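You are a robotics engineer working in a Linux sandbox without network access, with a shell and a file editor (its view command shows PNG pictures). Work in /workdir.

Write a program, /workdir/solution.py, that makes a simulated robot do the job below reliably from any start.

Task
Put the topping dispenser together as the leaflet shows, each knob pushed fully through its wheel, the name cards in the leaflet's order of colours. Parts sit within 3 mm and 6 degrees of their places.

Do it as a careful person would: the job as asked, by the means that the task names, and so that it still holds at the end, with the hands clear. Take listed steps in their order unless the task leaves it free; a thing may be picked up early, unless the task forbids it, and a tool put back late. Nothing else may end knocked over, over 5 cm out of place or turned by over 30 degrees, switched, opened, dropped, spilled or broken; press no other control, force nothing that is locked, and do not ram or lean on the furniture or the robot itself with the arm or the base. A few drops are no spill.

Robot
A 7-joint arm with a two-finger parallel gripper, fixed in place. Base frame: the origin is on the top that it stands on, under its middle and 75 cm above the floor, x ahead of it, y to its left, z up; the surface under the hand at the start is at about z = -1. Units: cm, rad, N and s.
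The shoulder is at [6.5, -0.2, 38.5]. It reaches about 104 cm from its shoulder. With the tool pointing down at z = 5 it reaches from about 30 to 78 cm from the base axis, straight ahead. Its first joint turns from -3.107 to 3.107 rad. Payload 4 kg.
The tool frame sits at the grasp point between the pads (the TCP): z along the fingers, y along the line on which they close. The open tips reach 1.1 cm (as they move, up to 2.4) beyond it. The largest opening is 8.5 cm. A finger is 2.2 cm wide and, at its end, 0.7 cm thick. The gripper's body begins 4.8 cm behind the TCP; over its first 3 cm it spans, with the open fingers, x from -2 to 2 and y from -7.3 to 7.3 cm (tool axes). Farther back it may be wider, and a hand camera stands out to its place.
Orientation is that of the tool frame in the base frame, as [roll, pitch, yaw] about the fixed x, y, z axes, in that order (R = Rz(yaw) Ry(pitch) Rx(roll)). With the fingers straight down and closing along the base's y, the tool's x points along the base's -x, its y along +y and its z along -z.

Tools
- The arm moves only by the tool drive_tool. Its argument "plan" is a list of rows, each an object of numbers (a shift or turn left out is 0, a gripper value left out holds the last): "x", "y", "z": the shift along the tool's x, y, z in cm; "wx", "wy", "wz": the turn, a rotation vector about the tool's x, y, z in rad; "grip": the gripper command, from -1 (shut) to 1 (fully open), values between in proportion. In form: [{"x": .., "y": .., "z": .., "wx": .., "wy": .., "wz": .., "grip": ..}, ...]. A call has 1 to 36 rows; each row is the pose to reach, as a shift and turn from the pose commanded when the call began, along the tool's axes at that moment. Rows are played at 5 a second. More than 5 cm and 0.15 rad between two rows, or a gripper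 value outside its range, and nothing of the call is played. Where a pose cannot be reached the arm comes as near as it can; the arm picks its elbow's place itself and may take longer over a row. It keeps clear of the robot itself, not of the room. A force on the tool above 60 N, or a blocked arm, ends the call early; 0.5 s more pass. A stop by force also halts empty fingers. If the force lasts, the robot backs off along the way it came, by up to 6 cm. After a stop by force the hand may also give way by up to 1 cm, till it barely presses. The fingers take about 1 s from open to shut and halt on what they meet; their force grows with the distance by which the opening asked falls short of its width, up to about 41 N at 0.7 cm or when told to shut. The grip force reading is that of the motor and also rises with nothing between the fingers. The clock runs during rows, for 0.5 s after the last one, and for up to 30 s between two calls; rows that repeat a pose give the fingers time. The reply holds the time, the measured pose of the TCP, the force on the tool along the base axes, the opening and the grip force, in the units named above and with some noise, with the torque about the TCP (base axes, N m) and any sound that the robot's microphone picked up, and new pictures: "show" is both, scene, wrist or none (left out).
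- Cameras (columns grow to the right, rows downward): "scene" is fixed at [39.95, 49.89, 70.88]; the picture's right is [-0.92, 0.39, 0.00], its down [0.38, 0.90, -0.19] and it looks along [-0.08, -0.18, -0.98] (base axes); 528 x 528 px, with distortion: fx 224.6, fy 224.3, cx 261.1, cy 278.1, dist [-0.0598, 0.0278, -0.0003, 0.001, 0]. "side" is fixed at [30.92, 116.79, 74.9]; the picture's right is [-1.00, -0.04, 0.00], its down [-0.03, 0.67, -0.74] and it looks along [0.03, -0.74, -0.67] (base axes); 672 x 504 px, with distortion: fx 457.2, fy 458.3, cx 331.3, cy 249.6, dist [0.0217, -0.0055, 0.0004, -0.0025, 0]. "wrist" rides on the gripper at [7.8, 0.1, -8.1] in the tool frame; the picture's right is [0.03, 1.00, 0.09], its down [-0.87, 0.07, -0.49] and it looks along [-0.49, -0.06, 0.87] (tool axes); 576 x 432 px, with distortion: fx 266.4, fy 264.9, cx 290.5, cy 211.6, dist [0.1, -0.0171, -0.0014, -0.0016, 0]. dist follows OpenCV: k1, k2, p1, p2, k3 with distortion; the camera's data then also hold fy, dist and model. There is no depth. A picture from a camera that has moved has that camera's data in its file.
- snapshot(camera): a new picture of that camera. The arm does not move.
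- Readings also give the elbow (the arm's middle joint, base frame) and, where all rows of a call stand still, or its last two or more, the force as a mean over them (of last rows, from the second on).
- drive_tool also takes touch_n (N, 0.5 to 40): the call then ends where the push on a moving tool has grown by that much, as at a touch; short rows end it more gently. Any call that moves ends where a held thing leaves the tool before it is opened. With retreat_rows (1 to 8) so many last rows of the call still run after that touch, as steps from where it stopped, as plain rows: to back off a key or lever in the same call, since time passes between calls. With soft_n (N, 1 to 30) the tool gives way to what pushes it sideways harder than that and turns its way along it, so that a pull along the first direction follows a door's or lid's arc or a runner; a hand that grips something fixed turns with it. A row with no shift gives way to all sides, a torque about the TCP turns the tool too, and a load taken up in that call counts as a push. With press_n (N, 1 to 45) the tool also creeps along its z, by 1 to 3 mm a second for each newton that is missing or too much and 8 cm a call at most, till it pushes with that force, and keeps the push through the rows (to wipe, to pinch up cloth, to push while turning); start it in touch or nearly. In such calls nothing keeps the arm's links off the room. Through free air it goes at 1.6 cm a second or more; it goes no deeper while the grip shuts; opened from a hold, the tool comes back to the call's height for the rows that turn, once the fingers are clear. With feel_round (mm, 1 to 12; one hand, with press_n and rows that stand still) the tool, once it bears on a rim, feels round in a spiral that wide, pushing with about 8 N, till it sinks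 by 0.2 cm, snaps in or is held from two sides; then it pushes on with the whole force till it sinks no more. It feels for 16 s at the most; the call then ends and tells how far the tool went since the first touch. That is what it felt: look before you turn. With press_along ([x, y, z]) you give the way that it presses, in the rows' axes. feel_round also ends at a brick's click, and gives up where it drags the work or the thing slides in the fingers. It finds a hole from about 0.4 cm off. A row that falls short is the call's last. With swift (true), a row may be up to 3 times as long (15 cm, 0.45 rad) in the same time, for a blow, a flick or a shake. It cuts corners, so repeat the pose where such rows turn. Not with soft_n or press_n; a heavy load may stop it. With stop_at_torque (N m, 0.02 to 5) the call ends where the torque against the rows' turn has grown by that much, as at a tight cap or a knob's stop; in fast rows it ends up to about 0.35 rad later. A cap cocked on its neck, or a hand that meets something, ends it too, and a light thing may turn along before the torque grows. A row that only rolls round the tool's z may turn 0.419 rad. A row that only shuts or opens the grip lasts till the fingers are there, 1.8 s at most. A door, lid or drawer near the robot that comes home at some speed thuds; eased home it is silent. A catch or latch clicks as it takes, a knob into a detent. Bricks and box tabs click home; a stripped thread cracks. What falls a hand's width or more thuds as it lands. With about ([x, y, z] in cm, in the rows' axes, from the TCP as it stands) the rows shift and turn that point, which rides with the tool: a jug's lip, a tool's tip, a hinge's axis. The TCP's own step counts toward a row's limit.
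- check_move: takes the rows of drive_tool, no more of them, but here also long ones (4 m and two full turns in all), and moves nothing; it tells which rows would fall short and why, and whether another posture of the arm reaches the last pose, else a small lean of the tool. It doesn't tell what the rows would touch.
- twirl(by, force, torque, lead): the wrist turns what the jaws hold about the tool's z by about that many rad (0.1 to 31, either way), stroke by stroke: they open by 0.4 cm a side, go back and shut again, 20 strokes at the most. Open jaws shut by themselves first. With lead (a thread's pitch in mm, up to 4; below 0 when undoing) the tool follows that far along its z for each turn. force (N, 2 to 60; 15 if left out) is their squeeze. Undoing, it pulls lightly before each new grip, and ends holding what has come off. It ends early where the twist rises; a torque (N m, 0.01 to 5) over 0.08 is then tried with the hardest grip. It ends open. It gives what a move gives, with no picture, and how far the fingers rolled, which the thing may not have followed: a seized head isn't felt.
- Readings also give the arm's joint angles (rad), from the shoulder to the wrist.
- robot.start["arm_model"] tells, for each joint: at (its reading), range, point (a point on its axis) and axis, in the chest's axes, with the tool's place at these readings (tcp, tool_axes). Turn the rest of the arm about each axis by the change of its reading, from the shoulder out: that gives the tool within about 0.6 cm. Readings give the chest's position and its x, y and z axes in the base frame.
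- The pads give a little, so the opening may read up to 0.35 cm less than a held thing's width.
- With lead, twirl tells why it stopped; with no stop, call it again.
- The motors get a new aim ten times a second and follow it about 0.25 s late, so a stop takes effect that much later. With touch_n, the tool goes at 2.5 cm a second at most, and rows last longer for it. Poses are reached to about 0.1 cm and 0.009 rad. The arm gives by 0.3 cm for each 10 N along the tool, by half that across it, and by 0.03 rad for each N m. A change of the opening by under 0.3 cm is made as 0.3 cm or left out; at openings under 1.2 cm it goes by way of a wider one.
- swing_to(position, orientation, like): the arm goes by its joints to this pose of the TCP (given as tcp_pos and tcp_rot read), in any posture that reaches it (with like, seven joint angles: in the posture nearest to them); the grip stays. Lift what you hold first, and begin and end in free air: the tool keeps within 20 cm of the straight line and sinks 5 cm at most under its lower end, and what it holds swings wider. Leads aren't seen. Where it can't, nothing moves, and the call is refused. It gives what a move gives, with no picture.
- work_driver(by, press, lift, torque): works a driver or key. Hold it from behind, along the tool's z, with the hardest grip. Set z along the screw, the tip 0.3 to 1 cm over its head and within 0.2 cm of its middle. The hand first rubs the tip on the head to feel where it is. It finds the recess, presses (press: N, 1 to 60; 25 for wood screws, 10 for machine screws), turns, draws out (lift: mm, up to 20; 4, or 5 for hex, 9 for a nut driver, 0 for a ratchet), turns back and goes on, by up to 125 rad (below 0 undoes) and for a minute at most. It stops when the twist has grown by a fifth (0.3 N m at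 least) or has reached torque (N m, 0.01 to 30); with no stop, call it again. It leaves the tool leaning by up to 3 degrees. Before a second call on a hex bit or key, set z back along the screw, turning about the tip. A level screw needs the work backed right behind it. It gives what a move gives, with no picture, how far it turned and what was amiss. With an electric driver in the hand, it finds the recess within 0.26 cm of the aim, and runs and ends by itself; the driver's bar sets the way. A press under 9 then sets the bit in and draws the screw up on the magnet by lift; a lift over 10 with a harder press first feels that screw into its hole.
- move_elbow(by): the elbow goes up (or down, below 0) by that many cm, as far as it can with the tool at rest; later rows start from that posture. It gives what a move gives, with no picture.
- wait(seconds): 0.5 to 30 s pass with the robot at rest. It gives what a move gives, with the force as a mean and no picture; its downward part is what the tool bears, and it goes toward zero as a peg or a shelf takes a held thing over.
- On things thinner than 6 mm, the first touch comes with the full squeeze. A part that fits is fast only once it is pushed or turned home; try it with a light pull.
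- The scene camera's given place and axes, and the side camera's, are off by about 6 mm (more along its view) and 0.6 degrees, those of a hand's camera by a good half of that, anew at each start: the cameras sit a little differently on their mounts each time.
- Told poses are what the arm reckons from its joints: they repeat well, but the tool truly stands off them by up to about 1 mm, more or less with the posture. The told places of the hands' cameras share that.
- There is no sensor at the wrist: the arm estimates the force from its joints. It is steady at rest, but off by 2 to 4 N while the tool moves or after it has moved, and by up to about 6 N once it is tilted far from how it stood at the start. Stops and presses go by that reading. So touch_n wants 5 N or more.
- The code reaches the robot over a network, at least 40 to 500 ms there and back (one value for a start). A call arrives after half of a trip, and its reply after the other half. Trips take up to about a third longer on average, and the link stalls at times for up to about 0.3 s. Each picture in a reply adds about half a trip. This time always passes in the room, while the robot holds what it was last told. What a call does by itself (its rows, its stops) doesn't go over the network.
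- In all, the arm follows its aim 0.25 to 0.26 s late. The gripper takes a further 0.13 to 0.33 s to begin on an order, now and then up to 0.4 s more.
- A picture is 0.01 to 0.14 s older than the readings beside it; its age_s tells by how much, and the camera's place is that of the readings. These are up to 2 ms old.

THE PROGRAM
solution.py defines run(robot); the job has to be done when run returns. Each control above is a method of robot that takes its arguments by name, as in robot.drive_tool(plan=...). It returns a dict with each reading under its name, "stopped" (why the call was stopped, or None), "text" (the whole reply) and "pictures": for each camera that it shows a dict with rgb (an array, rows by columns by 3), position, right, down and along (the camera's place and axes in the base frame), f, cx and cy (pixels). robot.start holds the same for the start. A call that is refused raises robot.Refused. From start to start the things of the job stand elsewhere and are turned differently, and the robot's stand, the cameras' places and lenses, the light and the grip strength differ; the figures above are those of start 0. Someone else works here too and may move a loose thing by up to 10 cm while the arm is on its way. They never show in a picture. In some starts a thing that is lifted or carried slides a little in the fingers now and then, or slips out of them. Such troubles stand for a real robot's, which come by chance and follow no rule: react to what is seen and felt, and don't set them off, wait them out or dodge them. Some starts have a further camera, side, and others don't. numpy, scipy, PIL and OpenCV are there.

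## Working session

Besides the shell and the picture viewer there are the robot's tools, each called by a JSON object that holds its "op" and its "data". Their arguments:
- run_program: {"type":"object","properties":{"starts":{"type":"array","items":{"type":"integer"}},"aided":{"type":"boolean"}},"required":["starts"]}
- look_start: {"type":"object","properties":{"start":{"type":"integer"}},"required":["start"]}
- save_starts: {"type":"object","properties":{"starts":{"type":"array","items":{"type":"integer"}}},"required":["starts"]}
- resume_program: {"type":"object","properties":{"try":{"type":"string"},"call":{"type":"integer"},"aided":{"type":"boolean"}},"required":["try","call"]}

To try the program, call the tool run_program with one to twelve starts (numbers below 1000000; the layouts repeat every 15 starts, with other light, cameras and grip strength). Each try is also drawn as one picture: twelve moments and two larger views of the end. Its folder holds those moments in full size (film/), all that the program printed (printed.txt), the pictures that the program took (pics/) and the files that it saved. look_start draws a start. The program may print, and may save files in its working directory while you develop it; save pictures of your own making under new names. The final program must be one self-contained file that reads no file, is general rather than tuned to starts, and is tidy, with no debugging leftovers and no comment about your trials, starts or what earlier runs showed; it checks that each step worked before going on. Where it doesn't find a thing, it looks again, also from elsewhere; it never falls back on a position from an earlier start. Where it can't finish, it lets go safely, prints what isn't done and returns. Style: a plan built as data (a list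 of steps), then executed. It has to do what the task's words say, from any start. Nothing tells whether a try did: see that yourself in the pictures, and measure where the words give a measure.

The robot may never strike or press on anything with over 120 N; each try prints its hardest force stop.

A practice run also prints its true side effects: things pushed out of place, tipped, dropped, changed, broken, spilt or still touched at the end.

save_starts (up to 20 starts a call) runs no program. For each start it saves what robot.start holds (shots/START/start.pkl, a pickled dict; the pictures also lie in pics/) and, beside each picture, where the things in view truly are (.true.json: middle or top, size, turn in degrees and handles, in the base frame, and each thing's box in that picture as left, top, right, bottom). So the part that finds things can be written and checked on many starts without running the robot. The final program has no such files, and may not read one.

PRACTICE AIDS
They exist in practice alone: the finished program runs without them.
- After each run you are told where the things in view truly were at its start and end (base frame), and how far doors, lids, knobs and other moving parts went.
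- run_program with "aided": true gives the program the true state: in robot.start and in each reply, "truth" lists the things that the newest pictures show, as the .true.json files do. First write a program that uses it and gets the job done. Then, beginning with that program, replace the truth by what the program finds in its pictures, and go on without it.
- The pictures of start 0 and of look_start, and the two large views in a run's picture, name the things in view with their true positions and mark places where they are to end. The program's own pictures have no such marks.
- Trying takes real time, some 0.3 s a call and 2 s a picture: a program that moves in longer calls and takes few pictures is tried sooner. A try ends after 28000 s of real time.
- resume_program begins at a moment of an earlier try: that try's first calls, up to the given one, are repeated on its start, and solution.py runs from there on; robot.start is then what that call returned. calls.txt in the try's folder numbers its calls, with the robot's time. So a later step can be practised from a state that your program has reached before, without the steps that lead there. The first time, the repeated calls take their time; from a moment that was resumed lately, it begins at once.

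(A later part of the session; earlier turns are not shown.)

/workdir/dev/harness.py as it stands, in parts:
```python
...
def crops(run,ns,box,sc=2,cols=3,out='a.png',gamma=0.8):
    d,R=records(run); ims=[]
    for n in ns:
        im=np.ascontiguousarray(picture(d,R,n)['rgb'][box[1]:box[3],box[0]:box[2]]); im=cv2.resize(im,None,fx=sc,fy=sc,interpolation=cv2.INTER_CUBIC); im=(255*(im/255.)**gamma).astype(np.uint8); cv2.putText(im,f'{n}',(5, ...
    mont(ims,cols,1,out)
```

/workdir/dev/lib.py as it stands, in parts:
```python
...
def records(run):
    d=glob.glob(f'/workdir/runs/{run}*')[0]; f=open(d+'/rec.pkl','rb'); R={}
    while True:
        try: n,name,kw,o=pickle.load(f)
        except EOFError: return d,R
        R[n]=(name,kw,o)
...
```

{"op": "resume_program", "data": {"try": "019_start7", "call": 204}}

```text
start 7: the program ran to its end; ended at 489 s after 12 calls; force stops 0; side effects: td knob0 is still touched; picture: runs/021_start7/film.png
truly, at the start (base frame, cm): topping dispenser stand middle [32.8, 15.6, 3.5], turned 81.0 degrees; crumb catcher middle [49.2, 14.8, 0.0], turned 91.0 degrees; granola name card middle [31.9, 54.5, 1.3], turned -84.0 degrees; wheel chute middle [51.6, 49.6, 2.5], turned 91.0 degrees; portion wheel middle [25.1, 59.7, 1.2], turned 93.0 degrees; dispenser knob middle [39.6, 39.0, 1.4], turned 106.0 degrees; topping hopper middle [48.6, -24.5, 4.9], turned 62.0 degrees; hopper lid middle [48.9, -7.0, 0.8], turned 98.0 degrees; raisins name card middle [33.5, 39.3, 1.3], turned -83.0 degrees; wheel chute middle [25.1, 47.9, 2.5], turned 95.0 degrees; portion wheel middle [26.7, 40.4, 1.2], turned 91.0 degrees; dispenser knob middle [39.3, 47.6, 1.4], turned 96.0 degrees; topping hopper middle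 [35.4, -22.5, 4.9], turned 87.0 degrees; hopper lid middle [36.2, -8.2, 0.8], turned 93.0 degrees; almonds name card middle [32.7, 46.9, 1.3], turned -84.0 degrees; wheel chute middle [51.6, 40.6, 2.5], turned 79.0 degrees
truly, at the end (base frame, cm): topping dispenser stand middle [32.8, 15.6, 3.5], turned 81.0 degrees; crumb catcher middle [33.9, 15.3, 0.6], turned 81.0 degrees; granola name card middle [31.9, 54.5, 1.3], turned -84.0 degrees; wheel chute middle [33.1, 26.1, 9.5], turned 81.0 degrees; portion wheel middle [31.5, 15.9, 11.3], turned 81.0 degrees; dispenser knob middle [62.9, 0.3, 12.8], turned 79.0 degrees; topping hopper middle [48.6, -24.5, 4.9], turned 62.0 degrees; hopper lid middle [48.9, -7.0, 0.8], turned 98.0 degrees; raisins name card middle [33.5, 39.3, 1.3], turned -83.0 degrees; wheel chute middle [64.4, 0.0, 7.1], turned 79.0 degrees; portion wheel middle [62.6, 0.4, 7.3], turned 85.0 degrees; dispenser knob middle [39.3, 47.6, 1.4], turned 96.0 degrees; topping hopper middle [35.4, -22.5, 4.9], turned 87.0 degrees; hopper lid middle [36.2, -8.2, 0.8], turned 93.0 degrees; almonds name card middle [32.7, 46.9, 1.3], turned -84.0 degrees; wheel chute middle [31.5, 15.9, 9.5], turned 81.0 degrees
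```

```bash
cd /workdir/dev; cut -c1-100 ../runs/021_start7/log.txt; python -c "
from harness import *
d,R=records('021_start7'); crops('021_start7',[n for n in R if R[n][0]=='snapshot'],(220,150,576,400),0.8,5)"
```

```text
[205 459s]     drive_tool 3  [38.39  4.04 14.48] F [1.0, 0.0, 3.5] w 1.94 35.5 
[206 465s]     drive_tool 22  [38.37  4.11 22.4 ] F [2.0, -1.3, -1.4] w 1.94 35.8 
[208 471s]     drive_tool 25  [60.02  0.67 16.37] F [-1.1, 0.1, -0.9] w 1.94 36.0 
[209 475s]     drive_tool 14  [60.04  0.64 16.35] F [-1.1, -1.6, -1.8] w 1.94 35.6 
[211 479s]     drive_tool 14  [60.04  0.63 16.36] F [-1.3, -2.3, -0.1] w 1.94 35.0 
[213 483s]     drive_tool 14  [60.01  0.7  16.38] F [-0.3, -5.1, 0.1] w 1.94 35.4 
[215 488s]     drive_tool 20  [60.01  0.63 16.41] F [-2.9, -5.4, -2.6] w 1.94 35.9 
```

View /workdir/v/a.png

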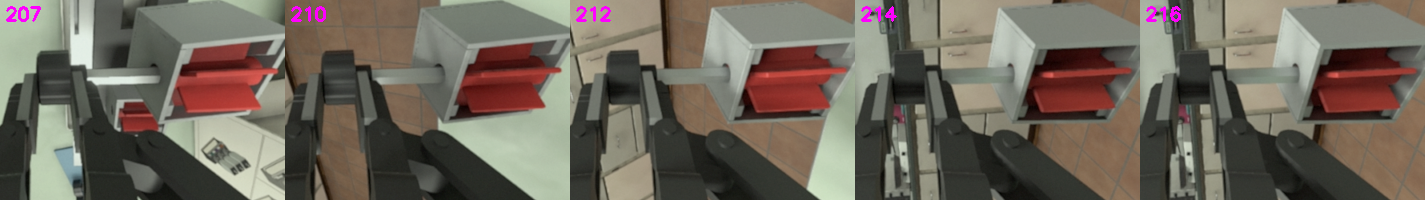

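```bash
cd /workdir && wc -l src/*.py dev/*.py && cat src/a_base.py src/b_shape.py src/c_parts.py
```

```text
   103 src/a_base.py
   109 src/b_shape.py
   116 src/c_parts.py
   290 src/d_view.py
   138 src/e_arm.py
   133 src/f_kinds.py
   153 src/g_bench.py
    84 src/h_hand.py
   114 src/i_survey.py
    66 src/j_choice.py
   160 src/k_job.py
     9 src/l_run.py
    36 dev/ba.py
     3 dev/ed.py
    12 dev/full.py
    56 dev/geo.py
    71 dev/harness.py
    33 dev/kin.py
   119 dev/lib.py
    14 dev/m1.py
    14 dev/m2.py
    13 dev/m3.py
    15 dev/m4.py
     9 dev/mont.py
    45 dev/mv.py
    33 dev/t1.py
     8 dev/t10.py
    10 dev/t11.py
    16 dev/t12.py
     9 dev/t13.py
    12 dev/t14.py
     8 dev/t15.py
    33 dev/t2.py
    10 dev/t3.py
     3 dev/t4.py
     7 dev/t5.py
    11 dev/t6.py
    15 dev/t7.py
    31 dev/t8.py
    26 dev/t9.py
  2147 total
import contextlib
import functools
import itertools
import math
from dataclasses import dataclass, field

import cv2
import numpy as np
from scipy.spatial import ConvexHull
from scipy.spatial.distance import cdist
from scipy.spatial.transform import Rotation

# ----------------------------------------------------------------------------------------------
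# Rigid transforms (4 x 4, cm)
# ----------------------------------------------------------------------------------------------

X, Y, Z = np.eye(3)
DEG = math.pi / 180


def rotation(vector):
    return cv2.Rodrigues(np.array(vector, float))[0]


def rotation_vector(matrix):
    return Rotation.from_matrix(matrix).as_rotvec()


def frame(position=(0, 0, 0), axes=None):
    pose = np.eye(4)
    pose[:3, 3] = position
    if axes is not None:
        pose[:3, :3] = axes
    return pose


def shift(x=0.0, y=0.0, z=0.0):
    return frame((x, y, z))


def turn(axis, angle):
    return frame(axes=rotation(np.asarray(axis) * angle))


def inverse(pose):
    return frame(-pose[:3, :3].T @ pose[:3, 3], pose[:3, :3].T)


def apply(pose, points):
    return np.asarray(points, float) @ pose[:3, :3].T + pose[:3, 3]


def nudged(pose, step):
    """The pose after a small shift and turn along its own axes."""
    return pose @ frame(step[:3], rotation(step[3:]))


def difference(pose, other):
    """The shift and turn, along the axes of pose, that lead to other."""
    between = inverse(pose) @ other
    return np.r_[between[:3, 3], rotation_vector(between[:3, :3])]


def adjoint(pose):
    """Maps a small shift and turn along a pose's own axes to the same motion along its parent's."""
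    axes = pose[:3, :3]
    return np.block([[axes, np.cross(pose[:3, 3], axes.T).T], [np.zeros((3, 3)), axes]])


def apart(pose, other):
    step = difference(pose, other)
    return np.linalg.norm(step[:3]), np.linalg.norm(step[3:])


def moved(pose, offset):
    return frame(pose[:3, 3] + offset, pose[:3, :3])


def heading(pose):
    return math.atan2(pose[1, 0], pose[0, 0])


def wrapped(angle, period=2 * math.pi):
    return (angle + period / 2) % period - period / 2


def tilt(tool):
    """The angle between the fingers and straight down."""
    return math.acos(np.clip(-tool[2, 2], -1, 1))


def turns(axis, count):
    return [turn(axis, 2 * math.pi * k / count) for k in range(count)]


def unit(vector):
    return vector / np.maximum(np.linalg.norm(vector, axis=-1, keepdims=True), 1e-12)


def orthonormal(axes):
    left, _, right = np.linalg.svd(axes)
    return left @ right


# ----------------------------------------------------------------------------------------------
# Shapes: unions of convex pieces, each with its rough colour
# ----------------------------------------------------------------------------------------------

NOTHING, MATT, SHINY, CLEAR, VAGUE = range(5)


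class Piece:
    """The convex hull of some corners. A clear piece tints what is behind it; a vague one only hides it."""

    def __init__(self, corners, colour=(0, 0, 0), finish=MATT):
        self.corners, self.colour, self.finish = np.array(corners, float), np.array(colour, float), finish
        planes = ConvexHull(self.corners).equations
        self.planes = planes[np.unique(planes.round(4) + 0.0, axis=0, return_index=True)[1]]

    def edges(self):
        on_face = np.abs(self.corners @ self.planes[:, :3].T + self.planes[:, 3]) < 1e-4
        shared = on_face.astype(int) @ on_face.T
        return [(self.corners[i], self.corners[j]) for i, j in zip(*np.nonzero(np.triu(shared, 1) >= 2))]

    def placed(self, pose):
        return Piece(apply(pose, self.corners), self.colour, self.finish)


def span(extent):
    return (-extent, extent) if np.isscalar(extent) else extent


def box(x, y, z, *look, **kind):
    return Piece(list(itertools.product(span(x), span(y), span(z))), *look, **kind)


def loft(axis, sections, *look, **kind):
    """The hull of outlines that lie across the axis with that index, given as (outline, place) pairs."""
    return Piece([np.insert(np.array(point, float), axis, place) for outline, place in sections for point in outline],
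                 *look, **kind)


def prism(outline, axis, extent, *look, **kind):
    return loft(axis, [(outline, end) for end in span(extent)], *look, **kind)


def polygon(radius, sides):
    angles = np.arange(sides) * 2 * math.pi / sides
    return radius * np.c_[np.cos(angles), np.sin(angles)]


def rounded(half_x, half_y, radius):
    return [(arc + (half_x - radius, half_y - radius)) * signs
            for signs in itertools.product((1, -1), (1, -1)) for arc in polygon(radius, 8)[:3]]


def turned(pieces, axis, count):
    return [piece.placed(pose) for pose in turns(axis, count) for piece in pieces]


def mirrored(pieces, *axes):
    for axis in axes:
        pieces = pieces + [piece.placed(frame(axes=np.eye(3) - 2 * np.outer(axis, axis))) for piece in pieces]
    return pieces


class Shape:
    """Pieces, with points along their edges."""

    def __init__(self, pieces, spacing=1.0):
        self.pieces = pieces
        self.corners = np.vstack([piece.corners for piece in pieces])
        self.low, self.high = self.corners.min(0), self.corners.max(0)
        self.middle, self.radius = (self.low + self.high) / 2, np.linalg.norm(self.high - self.low) / 2
        self.planes = np.vstack([piece.planes for piece in pieces]).astype(np.float32)
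        self.first = np.cumsum([0] + [len(piece.planes) for piece in pieces[:-1]])
        self.colours = np.array([piece.colour for piece in pieces])
        self.finishes = np.array([piece.finish for piece in pieces])
        points, tangents = [np.zeros((0, 3))], [np.zeros((0, 3))]
        for a, b in (edge for piece in pieces if piece.finish != VAGUE for edge in piece.edges()):
            count = int(np.linalg.norm(b - a) / spacing + 0.75)
            points.append(a + np.outer((np.arange(count) + 0.5) / max(count, 1), b - a))
            tangents.append(np.tile(unit(b - a), (count, 1)))
        points = np.vstack(points)
        keep = self.distance(points) > -0.02
        self.points, self.tangents = points[keep], np.vstack(tangents)[keep]
        self.skin = np.vstack([self.points, self.corners])

    def distance(self, points):
        """A lower bound of each point's distance from the shape, below 0 inside it."""
        heights = self.planes[:, :3] @ points.astype(np.float32).T + self.planes[:, 3:]
        return np.maximum.reduceat(heights, self.first).min(0)

    def gap(self, other, pose, most):
        """The room between this shape and another at a pose in its frame, up to most."""
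        for shape, points in ((self, apply(pose, other.skin)), (other, apply(inverse(pose), self.skin))):
            near = ((points > shape.low - most) & (points < shape.high + most)).all(1)
            most = shape.distance(points[near]).min(initial=most)
        return most

    def cast(self, origin, rays):
        """For each ray the range of its first solid hit, the piece and normal there, and that of a clear hit."""
        rate = self.planes[:, :3] @ rays.astype(np.float32).T + np.float32(1e-9)
        reach = -(self.planes[:, :3] @ origin + self.planes[:, 3]).astype(np.float32)[:, None] / rate
        entries = np.where(rate < 0, reach, -np.inf)
        enter = np.maximum.reduceat(entries, self.first)
        leave = np.minimum.reduceat(np.where(rate > 0, reach, np.inf), self.first)
        ranges = np.where((enter < leave) & (enter > 0), enter, np.inf)
        veil = ranges[self.finishes == CLEAR].min(0, initial=np.inf)
        ranges[self.finishes == CLEAR] = np.inf
        nearest = ranges.min(0)
        return nearest, ranges.argmin(0), self.planes[(entries == nearest).argmax(0), :3], veil

# ----------------------------------------------------------------------------------------------
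# The things of the job. Each stands on z = 0 of its own frame, or has its axis along y.
# In the stand's frame the origin is under the middle hole and the front is towards -y.
# ----------------------------------------------------------------------------------------------

TABLE, TINT = np.array([0.66, 0.78, 0.68]), np.array([0.38, 0.49, 0.48])
BLACK, DARK, GREY = (0.07, 0.07, 0.07), (0.29, 0.29, 0.31), (0.7, 0.71, 0.75)
STEEL, WHITE, GLASS = (0.82, 0.82, 0.85), (0.9, 0.89, 0.88), (0.56, 0.65, 0.7)
RED, BLUE = (0.75, 0.2, 0.15), (0.42, 0.57, 0.75)
CARD_COLOURS = {"orange": (0.9, 0.55, 0.25), "purple": (0.6, 0.3, 0.75), "teal": (0.25, 0.65, 0.65)}

PITCH, STAND_FLOOR, STAND_TOP, RAIL_TOP, SLOT_Y = 10.5, 0.55, 8.6, 7.78, -6.39
CHUTE_TOP, SPIGOT, AXLE_HEIGHT = 6.6, 1.6, 5.1
HOPPER_TOP, COLLAR_DEPTH, LIP = 11.5, 0.7, 0.8
KNOB_TIP, KNOB_SHOULDER, KNOB_HEAD = 4.35, -1.35, -3.38
LEAFLET_PAGE = shift(z=0.48) @ turn(X, 60 * DEG)
LEAFLET_STRIPS = [(4.9, 2.05, 0), (10.5, 2.05, 0), (16.2, 2.05, 0)]


def stand_shape():
    def strip(y, z, half_gap, *look):
        return mirrored([box((PITCH + half_gap, 17), y, z, *look), box((half_gap, PITCH - half_gap), y, z, *look)], X)

    top, rail, slot, inside = (7.76, STAND_TOP), (6.3, RAIL_TOP), (SLOT_Y - 0.26, SLOT_Y + 0.26), (STAND_FLOOR, 7.76)
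    return Shape([box(17, (-7.12, 4.57), (0.08, STAND_FLOOR), BLACK), box(15.2, (3.2, 4.57), inside, DARK)]
                 + mirrored([box((15.2, 17), (-5.45, 4.57), inside, DARK)], X)
                 + [box(17, (1.7, 4.57), top, DARK), box(17, (-4.49, -1.7), top, DARK)] + strip(1.7, top, 2.2, DARK)
                 + [box(17, (-7.12, slot[0]), rail, STEEL, SHINY), box(17, (slot[1], -4.49), rail, STEEL, SHINY),
                    box(17, slot, (6.3, 6.4), BLACK)] + strip(slot, rail, 2.88, STEEL, SHINY), 0.5)


def catcher_shape():
    sides = [box(14.2, (5.3, 5.6), (0, 1.6), WHITE), box((14.55, 14.85), 4.95, (0, 1.6), WHITE)]
    return Shape([prism(rounded(14.8, 5.55, 0.8), 2, (0, 0.25), WHITE)] + mirrored(sides[:1], Y)
                 + mirrored(sides[1:], X), 0.6)


def chute_shape():
    walls = (SPIGOT, CHUTE_TOP)
    cheek = prism([(2.42, 3), (2.42, 6.3), (1.5, 6.3), (0.86, 5.4), (0.86, 3)], 1, (2.0, 2.5), GREY)
    return Shape(mirrored([box((2.5, 2.8), 2.8, walls, GREY)], X) + mirrored([cheek], X, Y)
                 + mirrored([box(2.5, (2.5, 2.8), walls, GREY), box(0.86, (2.0, 2.5), (3, 4.24), GREY)], Y)
                 + [box(2.5, 2.5, (SPIGOT, 2), (0.35, 0.35, 0.37)), box(1.7, 1.2, (2, 2.01), BLACK),
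                    box(2.1, 1.6, (0, SPIGOT), GREY)], 0.3)


def wheel_shape():
    return Shape([prism(polygon(0.84, 12), 1, 2.4, RED), prism(polygon(0.52, 6), 1, 2.41, BLACK)]
                 + turned([box((0.7, 2.3), 1.85, 0.11, RED)], Y, 6), 0.3)


def knob_shape():
    shaft = [(polygon(0.5, 6), KNOB_SHOULDER), (polygon(0.5, 6), KNOB_TIP - 0.7), (polygon(0.23, 6), KNOB_TIP)]
    return Shape([prism(polygon(1.62, 24), 1, (-4.35, -2.4), (0.17, 0.17, 0.17)), loft(1, shaft, STEEL, SHINY),
                  prism(polygon(0.68, 12), 1, (-2.4, KNOB_SHOULDER), (0.17, 0.17, 0.17))], 0.2)


def hopper_shape():
    funnel = [([(-3.23, 3.23), (3.23, 3.23), (2.4, 2.4), (-2.4, 2.4)], 1.15),
              ([(-4.3, 4.3), (4.3, 4.3), (4, 4), (-4, 4)], 3.5)]
    return Shape(turned([loft(2, funnel, finish=CLEAR), box(4.0, (4.0, 4.3), (3.5, HOPPER_TOP - 0.03), finish=CLEAR),
                         box(3.9, (4.0, 4.3), (HOPPER_TOP - 0.02, HOPPER_TOP), GLASS),
                         box(3.23, (2.9, 3.23), (0, COLLAR_DEPTH), BLACK),
                         box(3.23, (2.4, 3.23), (COLLAR_DEPTH, 1.14), BLACK)], Z, 4), 0.4)


def lid_shape():
    return Shape([prism(rounded(4.4, 4.4, 0.6), 2, (LIP, 1.3), DARK), box(3.9, 3.9, (0, LIP), DARK),
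                  prism(polygon(1.2, 12), 2, (1.3, 3.1), DARK), prism(polygon(1.08, 12), 2, (3.1, 3.3), STEEL)], 0.4)


def card_shape(colour):
    return Shape([box(2.8, 0.2, (0, 3.4), colour)], 0.2)


def tray_shape():
    return Shape([box(11.5, (-12.2, -1), (0, 0.6), BLUE), box(11.5, 1, (0, 1.7), BLUE),
                  box(10.5, (-4.9, -4), (0.6, 1.8), BLUE)], 0.8)


def on_leaflet(pieces):
    return [piece.placed(LEAFLET_PAGE) for piece in pieces]


def leaflet_shape(x=20.7, y=(0, 30.2)):
    return Shape(on_leaflet([box(x, y, (-0.2, 0), WHITE, SHINY), box((1.3, 19.7), (3.1, 8), (0, 0.01), DARK)]), 0.8)


def tip_reach(opening):
    """How far the fingertips stand beyond the TCP."""
    return 1.1 + math.sqrt(32.66 - (opening / 2 - 0.62) ** 2) - math.sqrt(32.66 - (4.25 - 0.62) ** 2)


def fingers(opening):
    tip, half = tip_reach(opening), opening / 2
    pad = [(x * side, tip - z) for side in (-1, 1) for x, z in ((1.1, 3.75), (1.1, 0.45), (0.65, 0))]
    back = [(half + 0.65, tip - 0.4), (half + 1.35, tip - 1.1), (half + 1.35, tip - 4), (half + 0.65, tip - 4)]
    link = [(half - 0.1, tip - 3.8), (half + 1.4, tip - 3.8), (half + 3.1, tip - 4.6), (6.3 + half / 4.25, -7.5),
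            (6.3 + half / 4.25, -9.5), (0.3, -9.5)]
    return mirrored([prism(pad, 1, (half, half + 0.65), (0.2, 0.2, 0.2)), prism(back, 0, 1.1, finish=VAGUE),
                     prism(link, 0, 2, finish=VAGUE)], Y) + [box(2, 4, (-11, -4.8), finish=VAGUE)]


@functools.lru_cache(maxsize=None)
def finger_shape(opening):
    return Shape(fingers(opening), 0.25)


@functools.lru_cache(maxsize=None)
def hand_shape(opening):
    """The fingers, the gripper's body, its cameras and the wrist."""
    return Shape([Piece(piece.corners) for piece in fingers(opening)]
                 + [prism(polygon(4.0, 8), 2, (-16, -8.8)), prism(polygon(5.0, 8), 2, (-35, -16)),
                    box((3, 10.3), 1.8, (-12.5, -8.3)), box((3.5, 8), 4.6, (-17.5, -14.3)),
                    box((-5.3, -2.9), 2, (-12.6, -8.8))], 1.2)
```

```bash
cd /workdir && cat src/d_view.py src/e_arm.py
```

```text
# ----------------------------------------------------------------------------------------------
# Pictures, and finding shapes in them
# ----------------------------------------------------------------------------------------------

class Camera:
    """A camera's error of mounting: its true pose is its told pose times pose."""

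    def __init__(self):
        self.pose = np.eye(4)


class Body:
    """A shape at a pose, which is given in the frame of what it rides on, else in the base frame."""

    def __init__(self, shape, pose, on=None):
        self.shape, self.pose, self.on = shape, pose, on

    @property
    def place(self):
        return self.pose if self.on is None else self.on.place @ self.pose

    def ride(self, carrier):
        """Stays where it is, but from now on moves with a carrier, or with none."""
        self.pose, self.on = self.place if carrier is None else inverse(carrier.place) @ self.place, carrier


def told_pose(picture):
    return frame(picture["position"], orthonormal(np.array([picture["right"], picture["down"], picture["along"]]).T))


class View:
    def __init__(self, picture, camera, riders=()):
        self.told, self.camera, self.riders = told_pose(picture), camera, list(riders)
        self.focal = np.array([picture["f"], picture.get("fy", picture["f"])])
        self.centre = np.array([picture["cx"], picture["cy"]])
        self.dist = np.array(picture.get("dist", np.zeros(5)), float)
        self.rgb = np.ascontiguousarray(picture["rgb"], np.uint8)
        self.size = np.array(self.rgb.shape[1::-1])

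    @property
    def pose(self):
        return self.told @ self.camera.pose

    def levelled(self):
        """The picture, scaled so that the commonest bright greenish colour becomes the table's."""
        colours = cv2.blur(self.rgb, (5, 5))[::6, ::6].reshape(-1, 3) + 1.0
        logs = np.log(colours)
        features = np.c_[logs[:, 1] / 0.2, (logs[:, 1] - logs[:, 0]) / 0.03, (logs[:, 1] - logs[:, 2]) / 0.03]
        weights = np.clip(logs[:, 1] - logs[:, 0], 1e-3, 0.1) * colours[:, 1] ** 2
        nearness = np.exp(-0.5 * cdist(features[::13], features, "sqeuclidean")) * weights
        likeliest = nearness[nearness.sum(1).argmax()]
        return cv2.GaussianBlur(self.rgb * np.float32(TABLE * likeliest.sum() / (likeliest @ colours)), (0, 0), 0.8)

    def pixels(self, local):
        """Where points given in the camera's frame show; far outside if they don't."""
        depth = np.maximum(local[..., 2], 1e-3)
        x, y = local[..., 0] / depth, local[..., 1] / depth
        r2 = x * x + y * y
        k1, k2, p1, p2, k3 = self.dist
        gain = 1 + r2 * (k1 + r2 * (k2 + r2 * k3))
        bent = np.stack([x * gain + 2 * p1 * x * y + p2 * (r2 + 2 * x * x),
                         y * gain + p1 * (r2 + 2 * y * y) + 2 * p2 * x * y], -1)
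        return np.where((r2 < 2.6)[..., None], bent * self.focal + self.centre, -1000.0)

    def project(self, points):
        return self.pixels(apply(inverse(self.pose), points))

    def shows(self, pixels, margin=3):
        return ((pixels >= margin) & (pixels < self.size - 1 - margin)).all(-1)

    def trace(self, rays, bodies):
        """The range, expected colour and finish of what lies along rays (base frame)."""
        eye = self.pose[:3, 3]
        ranges, veils, colours = np.full(len(rays), 1e3), np.full(len(rays), 1e3), np.tile(TABLE, (len(rays), 1))
        finishes = np.full(len(rays), NOTHING)
        for body in bodies:
            pose, shape = body.place, body.shape
            towards = apply(pose, shape.middle) - eye
            near = np.flatnonzero(towards @ towards - np.maximum(rays @ towards, 0) ** 2 < shape.radius ** 2)
            if len(near):
                reach, piece, normal, veil = shape.cast(apply(inverse(pose), eye), rays[near] @ pose[:3, :3])
                first = reach < ranges[near]
                light = 0.55 + 0.45 * np.clip(normal[first] @ pose[2, :3], 0, 1)
                hit, piece = near[first], piece[first]
                ranges[hit], finishes[hit] = reach[first], shape.finishes[piece]
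                colours[hit] = shape.colours[piece] * light[:, None]
                veils[near] = np.minimum(veils[near], veil)
        tinted = veils < ranges
        colours[tinted] = 0.4 * colours[tinted] + 0.6 * TINT
        return ranges, colours, np.where(tinted & (finishes == NOTHING), CLEAR, finishes)

    def share_seen(self, points, bodies=()):
        """The share of some points that are in the picture and not hidden."""
        sight = points - self.pose[:3, 3]
        ranges = self.trace(unit(sight), [*bodies, *self.riders])[0]
        return np.mean(self.shows(self.project(points)) & (ranges > np.linalg.norm(sight, axis=1) - 1))

    def expect(self, points, bodies):
        """The colour and finish that should show in line with a grid of points."""
        _, colours, finishes = self.trace(unit(points.reshape(-1, 3) - self.pose[:3, 3]), bodies)
        return colours.reshape(points.shape).astype(np.float32), finishes.reshape(points.shape[:-1])


def sample(image, pixels):
    pixels = pixels.astype(np.float32)
    return cv2.remap(image, pixels[..., 0], pixels[..., 1], cv2.INTER_LINEAR, borderMode=cv2.BORDER_REPLICATE)


def vivid(colours):
    """Colours with their hue stressed, since shade changes it less than brightness."""
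    return 2.5 * colours - 1.5 * colours.mean(-1, keepdims=True)


def matches(view, body, yaws, slide, others, ground):
    """Turns a body about the vertical and slides it by up to slide cm; returns the best (score, pose) pairs.

    ground: the bodies on which it lies, if not on the table.
    """
    cell = max(0.28, body.shape.radius / 24)
    rim, room = round(1.0 / cell), math.ceil(slide / cell)
    ticks = np.arange(-room - rim - int(body.shape.radius / cell), room + rim + int(body.shape.radius / cell) + 1) * cell
    middle = apply(body.place, body.shape.middle)
    points = middle + np.stack([*np.meshgrid(ticks, ticks), np.zeros((len(ticks),) * 2)], -1)
    pixels = view.project(points)
    known, finishes = view.expect(points, list(others) + view.riders)
    seen = vivid(sample(view.levelled, pixels) - known)
    seen[(finishes == VAGUE) | ~view.shows(pixels)] = 0
    seen += np.random.default_rng(0).normal(0, 0.03, seen.shape).astype(np.float32)
    best, best_yaw = np.zeros((2 * room + 1,) * 2, np.float32), np.zeros((2 * room + 1,) * 2)
    inner = points[room:-room, room:-room]
    background = view.expect(inner, ground)[0]
    for yaw in yaws:
        trial = Body(body.shape, frame(middle) @ turn(Z, yaw) @ moved(body.place, -middle))
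        colours = view.expect(inner, [trial, *ground])[0] - background
        if not colours.any():
            continue
        mask = cv2.dilate(np.uint8(colours.any(2)), np.ones((2 * rim + 1,) * 2, np.uint8))
        left, top, width, height = cv2.boundingRect(mask)
        cut = np.s_[top:top + height, left:left + width]
        score = cv2.matchTemplate(seen[top:top + height + 2 * room, left:left + width + 2 * room],
                                  vivid(cv2.GaussianBlur(colours, (0, 0), 0.7))[cut], cv2.TM_CCOEFF_NORMED,
                                  mask=mask[cut])
        best_yaw[score > best] = yaw
        best = np.fmax(best, score)
    peaks = np.argwhere((best == cv2.dilate(best, np.ones((9, 9), np.uint8))) & (best > 0.3))
    return [(float(best[row, column]), frame(middle + ((column - room) * cell, (row - room) * cell, 0))
             @ turn(Z, best_yaw[row, column]) @ moved(body.place, -middle)) for row, column in peaks]


class Outline:
    """The edge points of a body that a view should show, with the colour step expected at each."""

    def __init__(self, view, body, others, most=400):
        self.view, self.body = view, body
        self.points, self.tangents = body.shape.points, body.shape.tangents
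        local, pixels, normals = self.locate()
        inside = np.flatnonzero(view.shows(pixels))
        local, normals = local[inside], normals[inside]
        across = np.c_[normals, np.zeros(len(local))] * local[:, 2:] * 0.6 / view.focal[0]
        rays = unit(np.vstack([local + across, local - across])) @ view.pose[:3, :3].T
        scene = [body] + [other for other in [*others, *view.riders] if other is not body]
        ranges, colours, finishes = (np.stack(np.split(part, 2)) for part in view.trace(rays, scene))
        step = colours[0] - colours[1]
        contrast, shiny = np.linalg.norm(vivid(step), axis=1), (finishes == SHINY).any(0)
        unhidden = ranges.min(0, initial=1e3) > 0.988 * np.linalg.norm(local, axis=1) - 0.05
        keep = np.flatnonzero(unhidden & (finishes != VAGUE).all(0) & (contrast > np.where(shiny, 0.1, 0.2)))
        if len(keep) > most:
            keep = keep[np.linspace(0, len(keep) - 1, most).astype(int)]
        self.points, self.tangents, self.step = self.points[inside[keep]], self.tangents[inside[keep]], unit(step[keep])
        glassy = (finishes.min(0, initial=VAGUE) == NOTHING) & (finishes.max(0, initial=NOTHING) == CLEAR)
        self.either_way, self.found = (shiny & (contrast < 0.7) | glassy)[keep], pixels[inside[keep]]

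    def locate(self):
        to_camera = inverse(self.view.pose) @ self.body.place
        local = apply(to_camera, self.points)
        pixels = self.view.pixels(local)
        along = unit(self.view.pixels(local + 0.01 * self.tangents @ to_camera[:3, :3].T) - pixels)
        return local, pixels, along[:, ::-1] * (1, -1)

    def profiles(self, reach):
        """The colours across each point, every half pixel, and how well they step as expected."""
        _, pixels, normals = self.locate()
        spots = pixels[:, None] + np.arange(-reach - 3, reach + 3.01, 0.5)[:, None] * normals[:, None]
        colours = sum(sample(self.view.rgb, spots + slide * normals[:, None, ::-1] * (1, -1)).astype(np.float32)
                      for slide in (-1, 0, 1)) / 3
        slope = cv2.filter2D(colours, -1, np.array([[-1, -3, -3, 0, 3, 3, 1]]) / 12.0)[:, 5:-5]
        slope = np.where(self.either_way[:, None], np.linalg.norm(slope, axis=2) - 1.5,
                         np.einsum("nkc,nc->nk", slope, self.step))
        before, here, after = slope[:, :-2], slope[:, 1:-1], slope[:, 2:]
        return colours, np.where((here > before) & (here >= after) & (here > 3), here, 0)

    def search(self, reach):
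        """Finds for each point the likeliest step within reach (pixels); sets found and strength."""
        _, pixels, normals = self.locate()
        colours, steps = self.profiles(reach)
        rows, offsets = np.arange(len(pixels)), np.arange(-reach, reach + 0.01, 0.5)
        best = (np.sqrt(steps) * np.exp(-0.5 * (offsets / (0.7 * reach)) ** 2)).argmax(1)
        self.strength = np.minimum(steps[rows, best] / 12, 1)
        # A lens blurs light itself, so the middle of a step is taken from the squares of the values.
        rises = np.diff(colours[rows[:, None], best[:, None] + np.arange(13)] ** 2, axis=1)
        rises = np.maximum(np.einsum("nkc,nc->nk", rises, unit(rises[:, 3:-3].sum(1))), 1e-6)
        ticks, middle = np.arange(-2.75, 3, 0.5), np.zeros(len(rows))
        for _ in range(4):
            weights = rises * np.exp(-0.5 * ((ticks - middle[:, None]) / 1.2) ** 2)
            middle = weights @ ticks / weights.sum(1)
        self.found = pixels + np.where(self.strength > 0, offsets[best] + middle, 0)[:, None] * normals

    def residuals(self):
        """Misses in pixels, and their derivatives by the body's pose and by the camera's."""
        local, pixels, normals = self.locate()
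        flat = local[:, :2] / local[:, 2:]
        gain = self.view.focal[0] / local[:, 2:] * (1 + 2 * self.view.dist[0] * (flat ** 2).sum(1, keepdims=True))
        by_local = gain * np.c_[normals, -(normals * flat).sum(1)]
        by_point = by_local @ (inverse(self.view.pose) @ self.body.place)[:3, :3]
        return (((self.found - pixels) * normals).sum(1), np.c_[by_point, np.cross(self.points, by_point)],
                -np.c_[by_local, np.cross(local, by_local)])

    def agreement(self):
        """How many points lie on an edge of the picture."""
        self.search(2)
        return float((np.minimum(2 * self.strength, 1) * (np.abs(self.residuals()[0]) < 1.2)).sum())


class Belief:
    """Where a body or camera is thought to be, and by how much it may be off, along and about some frame's axes."""

    def __init__(self, thing, cm, degrees, about=None):
        self.thing, self.pose = thing, thing.pose
        spread = np.r_[np.broadcast_to(cm, 3), np.broadcast_to(degrees, 3) * DEG]
        self.root = (np.eye(6) if about is None else adjoint(inverse(about) @ thing.pose)) / spread[:, None]


DRAWS = np.vstack([np.zeros(6), np.random.default_rng(0).normal(size=(1500, 6))])


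def seek(views, belief, others, reach=14):
    """Moves a body to the best of many poses drawn from a belief. Returns the share of edge points that it suits."""
    body, rates, merits = belief.thing, [np.zeros((0, 6))], [np.zeros((0, 4 * reach + 1))]
    for outline in (Outline(view, body, others, 300 // len(views)) for view in views):
        if len(outline.points):
            rates.append(outline.residuals()[1])
            merits.append(np.sqrt(np.minimum(outline.profiles(reach)[1] / 12, 1)))
    spread, best = np.linalg.inv(belief.root), np.zeros(6)
    rates, merits = np.float32(2 * np.vstack(rates) @ spread), np.pad(np.vstack(merits), ((0, 0), (6, 6)))
    for scale, count, slack in ((1.0, 1500, 5), (0.3, 500, 3), (0.1, 200, 3)):
        table = np.float32(np.max([np.roll(merits, k, 1) * (1 - (k / (slack + 1)) ** 2) for k in range(-slack, slack + 1)], 0))
        draws = best + scale * DRAWS[:count]
        columns = np.clip(rates @ np.float32(draws.T) + (2 * reach + 6.5), 0, table.shape[1] - 1).astype(np.int32)
        shares = np.take_along_axis(table, columns, 1).sum(0) / (len(table) + 10)
        best = draws[(shares - 0.004 * (draws ** 2).sum(1)).argmax()]
    body.pose = nudged(body.pose, spread @ best)
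    return shares.max()


def fit(sightings, beliefs, others=(), reaches=(3, 2.5, 2)):
    """Moves the things of the beliefs till the bodies' edges meet those in the views.

    sightings: pairs of a view and a body. Returns the share of edge points that agree.
    """
    slots = {id(belief.thing): slice(6 * k, 6 * k + 6) for k, belief in enumerate(beliefs)}
    outlines = []
    for stage, reach in enumerate(reaches):
        if stage in (0, len(reaches) - 2):
            outlines = [Outline(view, body, others) for view, body in sightings]
            outlines = [outline for outline in outlines if len(outline.points)]
        for outline in outlines:
            outline.search(reach)
        for _ in range(2):
            normal, pull = np.zeros((6 * len(beliefs),) * 2), np.zeros(6 * len(beliefs))
            for belief in beliefs:
                slot, information = slots[id(belief.thing)], belief.root.T @ belief.root
                normal[slot, slot] += information
                pull[slot] += information @ difference(belief.thing.pose, belief.pose)
            for outline in outlines:
                miss, by_body, by_camera = outline.residuals()
                jacobian = np.zeros((len(miss), len(pull)))
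                by_carrier = by_body @ adjoint(inverse(outline.body.pose))
                for thing, part in ((outline.body, by_body), (outline.body.on, by_carrier),
                                    (outline.view.camera, by_camera)):
                    if id(thing) in slots:
                        jacobian[:, slots[id(thing)]] = part
                weight = 0.3 * outline.strength / (1 + (miss / (0.35 * reach)) ** 2)
                normal += jacobian.T @ (jacobian * weight[:, None])
                pull += jacobian.T @ (miss * weight)
            step = np.linalg.solve(normal, pull)
            for belief in beliefs:
                belief.thing.pose = nudged(belief.thing.pose, step[slots[id(belief.thing)]])
    return sum(outline.agreement() for outline in outlines) / (sum(len(outline.points) for outline in outlines) + 10)

# ----------------------------------------------------------------------------------------------
# The arm
# ----------------------------------------------------------------------------------------------

SHOULDER = np.array([6.0, 0.0, 38.5])
UPPER_ARM, FOREARM, WRIST_TO_TCP = 42.1, 31.4, 30.95
FULL_OPENING = 8.5
POINTING_DOWN = turn(X, math.pi)


class Trouble(Exception):
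    """Something didn't go as planned; the step is tried again."""


class Dropped(Trouble):
    pass


def clamp(value, low, high):
    return max(low, min(value, high))


def joints_for(pose):
    """The joint angles for a tool pose, whatever their ranges.

    The elbow is up, but where the wrist is nearly straight it leans sideways with the tool.
    """
    out = pose[:3, 3] - WRIST_TO_TCP * pose[:3, 2] - SHOULDER
    stretch = np.linalg.norm(out)
    elbow = math.acos(clamp((stretch ** 2 - UPPER_ARM ** 2 - FOREARM ** 2) / (2 * UPPER_ARM * FOREARM), -1, 1))
    rise = math.atan2(FOREARM * math.sin(elbow), UPPER_ARM + FOREARM * math.cos(elbow))
    line = rotation(Z * math.atan2(out[1], out[0])) @ rotation(Y * math.acos(out[2] / stretch))
    down, aside, ahead = pose[:3, 2] @ line
    straightness = clamp((0.55 + elbow - rise - math.atan2(down, ahead)) / 0.35, 0, 1)
    upper = line @ rotation(Z * straightness * clamp(math.atan2(aside, down), -0.5, 0.5)) @ rotation(-Y * rise)
    wrist = rotation(-Y * elbow) @ upper.T @ pose[:3, :3] * (-1, -1, 1)
    return np.r_[ball_angles(upper, math.atan2(out[1], out[0])), elbow, ball_angles(wrist, 0)] * (1, 1, -1, 1, -1, 1, -1)


def ball_angles(axes, near):
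    """The turns about z, y and z that make up a rotation, with the first of them nearest to an angle."""
    first = near + wrapped(math.atan2(axes[1, 2], axes[0, 2]) - near, math.pi)
    rest = rotation(-Z * first) @ axes
    return first, math.atan2(rest[0, 2], rest[2, 2]), math.atan2(rest[1, 0], rest[1, 1])


def pose_for(joints):
    base, lift, twist, elbow, roll, bend, spin = joints
    return (frame(SHOULDER) @ turn(Z, base) @ turn(Y, lift) @ turn(Z, -twist) @ shift(z=UPPER_ARM) @ turn(Y, elbow)
            @ shift(z=FOREARM) @ turn(Z, -roll) @ turn(Y, bend) @ turn(Z, math.pi - spin) @ shift(z=WRIST_TO_TCP))


def strain(joints):
    """How near a posture is to the ends of the joints' ranges; infinite beyond them."""
    base, lift, twist, elbow, roll, bend, spin = joints
    if not (abs(base) < 2.7 and abs(twist) < 1.1 and 0.25 < elbow < 2.49 and abs(roll) < (1.5 if bend > 0.2 else 0.4)
            and bend < 1.97 and abs(spin) < 2.93 and UPPER_ARM * math.sin(lift) + FOREARM * math.sin(lift + elbow) > 14):
        return math.inf
    return (max(abs(spin) - 2.4, 0) * 2 + max(0.5 - elbow, 0) * 2 + max(elbow - 2.35, 0) * 4
            + max(bend - 1.75, 0) * 3 + abs(twist))


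def steps_between(pose, goal, longest):
    """Poses along the straight way to a goal, no further apart than a row may be."""
    step = difference(pose, goal)
    count = math.ceil(max(np.linalg.norm(step[:3]) / longest, np.linalg.norm(step[3:]) / 0.14, 1))
    return [nudged(pose, step * (k + 1) / count) for k in range(count)]


def nearest_on(way, pose):
    """The pose on a way that is nearest to a pose."""
    weights, feet = np.array([1, 1, 1, 100, 100, 100]), []
    for start, end in zip(way, way[1:]):
        step = difference(start, end)
        share = difference(start, pose) @ (weights * step) / (step @ (weights * step) + 1e-9)
        feet.append(nudged(start, clamp(share, 0, 1) * step))
    return min(feet, key=lambda foot: difference(foot, pose) ** 2 @ weights, default=pose)


def sweep(start, joints, goal, count=None):
    """Pairs of a pose and its joint angles along the way to a goal on which all joints move evenly."""
    change, error = joints_for(goal) - joints, difference(pose_for(joints), start)
    count = count or math.ceil(np.abs(change) @ (14, 14, 10, 10, 6, 6, 3) + 0.01)
    return [(nudged(pose_for(joints + share * change), (1 - share) * error), joints + share * change)
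            for share in np.linspace(0, 1, count + 1)[1:]]


class Arm:
    def __init__(self, robot):
        self.robot, self.grip = robot, 1.0
        self.note(robot.start)

    def note(self, reply, way=()):
        """Takes in a reply. The aim is the pose last commanded: the way's end, or where on it the tool stopped."""
        self.pose = frame(reply["tcp_pos"], Rotation.from_euler("xyz", reply["tcp_rot"]).as_matrix())
        self.opening, self.joints = reply["gripper_width"], np.array(reply["joint angles"])
        self.stopped, self.reply = reply["stopped"], reply
        self.aim = self.pose if not way else nearest_on(way, self.pose) if self.stopped else way[-1]
        if "out of reach" in reply["text"] or apart(self.aim, self.pose)[0] > 1.5:
            self.aim = self.pose
        if "left the tool" in (self.stopped or ""):
            raise Dropped("it slipped out of the fingers")

    def follow(self, way, longest=4.5, rest=0, **options):
        """Drives through the poses of a way and rests for some rows. False if it was stopped."""
        poses = [self.aim]
        for goal in way:
            poses += steps_between(poses[-1], goal, longest)
        poses = poses[1:] + poses[-1:] * rest
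        while poses:
            rows = [difference(self.aim, pose) for pose in poses[:36]]
            rows = list(itertools.takewhile(lambda row: np.linalg.norm(row[3:]) < 2.9, rows))
            plan = [dict(zip(("x", "y", "z", "wx", "wy", "wz"), map(float, row)), grip=self.grip) for row in rows]
            self.note(self.robot.drive_tool(plan=plan, **options), [self.aim, *poses[:len(rows)]])
            (cm, rad), poses = apart(self.pose, poses[len(rows) - 1]), poses[len(rows):]
            if self.stopped or cm > 1.5 or rad > 0.1:
                return False
            poses = steps_between(self.aim, poses[0], longest) + poses[1:] if poses else []
        return True

    def set_opening(self, cm):
        self.grip = float(clamp(2 * cm / FULL_OPENING - 1, -1, 1))
        self.note(self.robot.drive_tool(plan=[dict(grip=self.grip)] * 2), [self.aim] * 2)

    def swing(self, goal):
        """Goes to a pose with all joints moving evenly. False if it was stopped."""
        count = math.ceil(abs(joints_for(goal)[0] - self.joints[0]) / 1.2 + 0.01)
        for pose, joints in sweep(self.pose, self.joints, goal, count):
            try:
                reply = self.robot.swing_to(position=pose[:3, 3].tolist(), like=joints.tolist(),
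                                            orientation=Rotation.from_matrix(pose[:3, :3]).as_euler("xyz").tolist())
                self.note(reply, [pose])
            except self.robot.Refused:
                self.follow([between for between, _ in sweep(self.pose, self.joints, pose)])
            if self.stopped or apart(self.pose, pose)[0] > 1.5:
                return False
        return True
```

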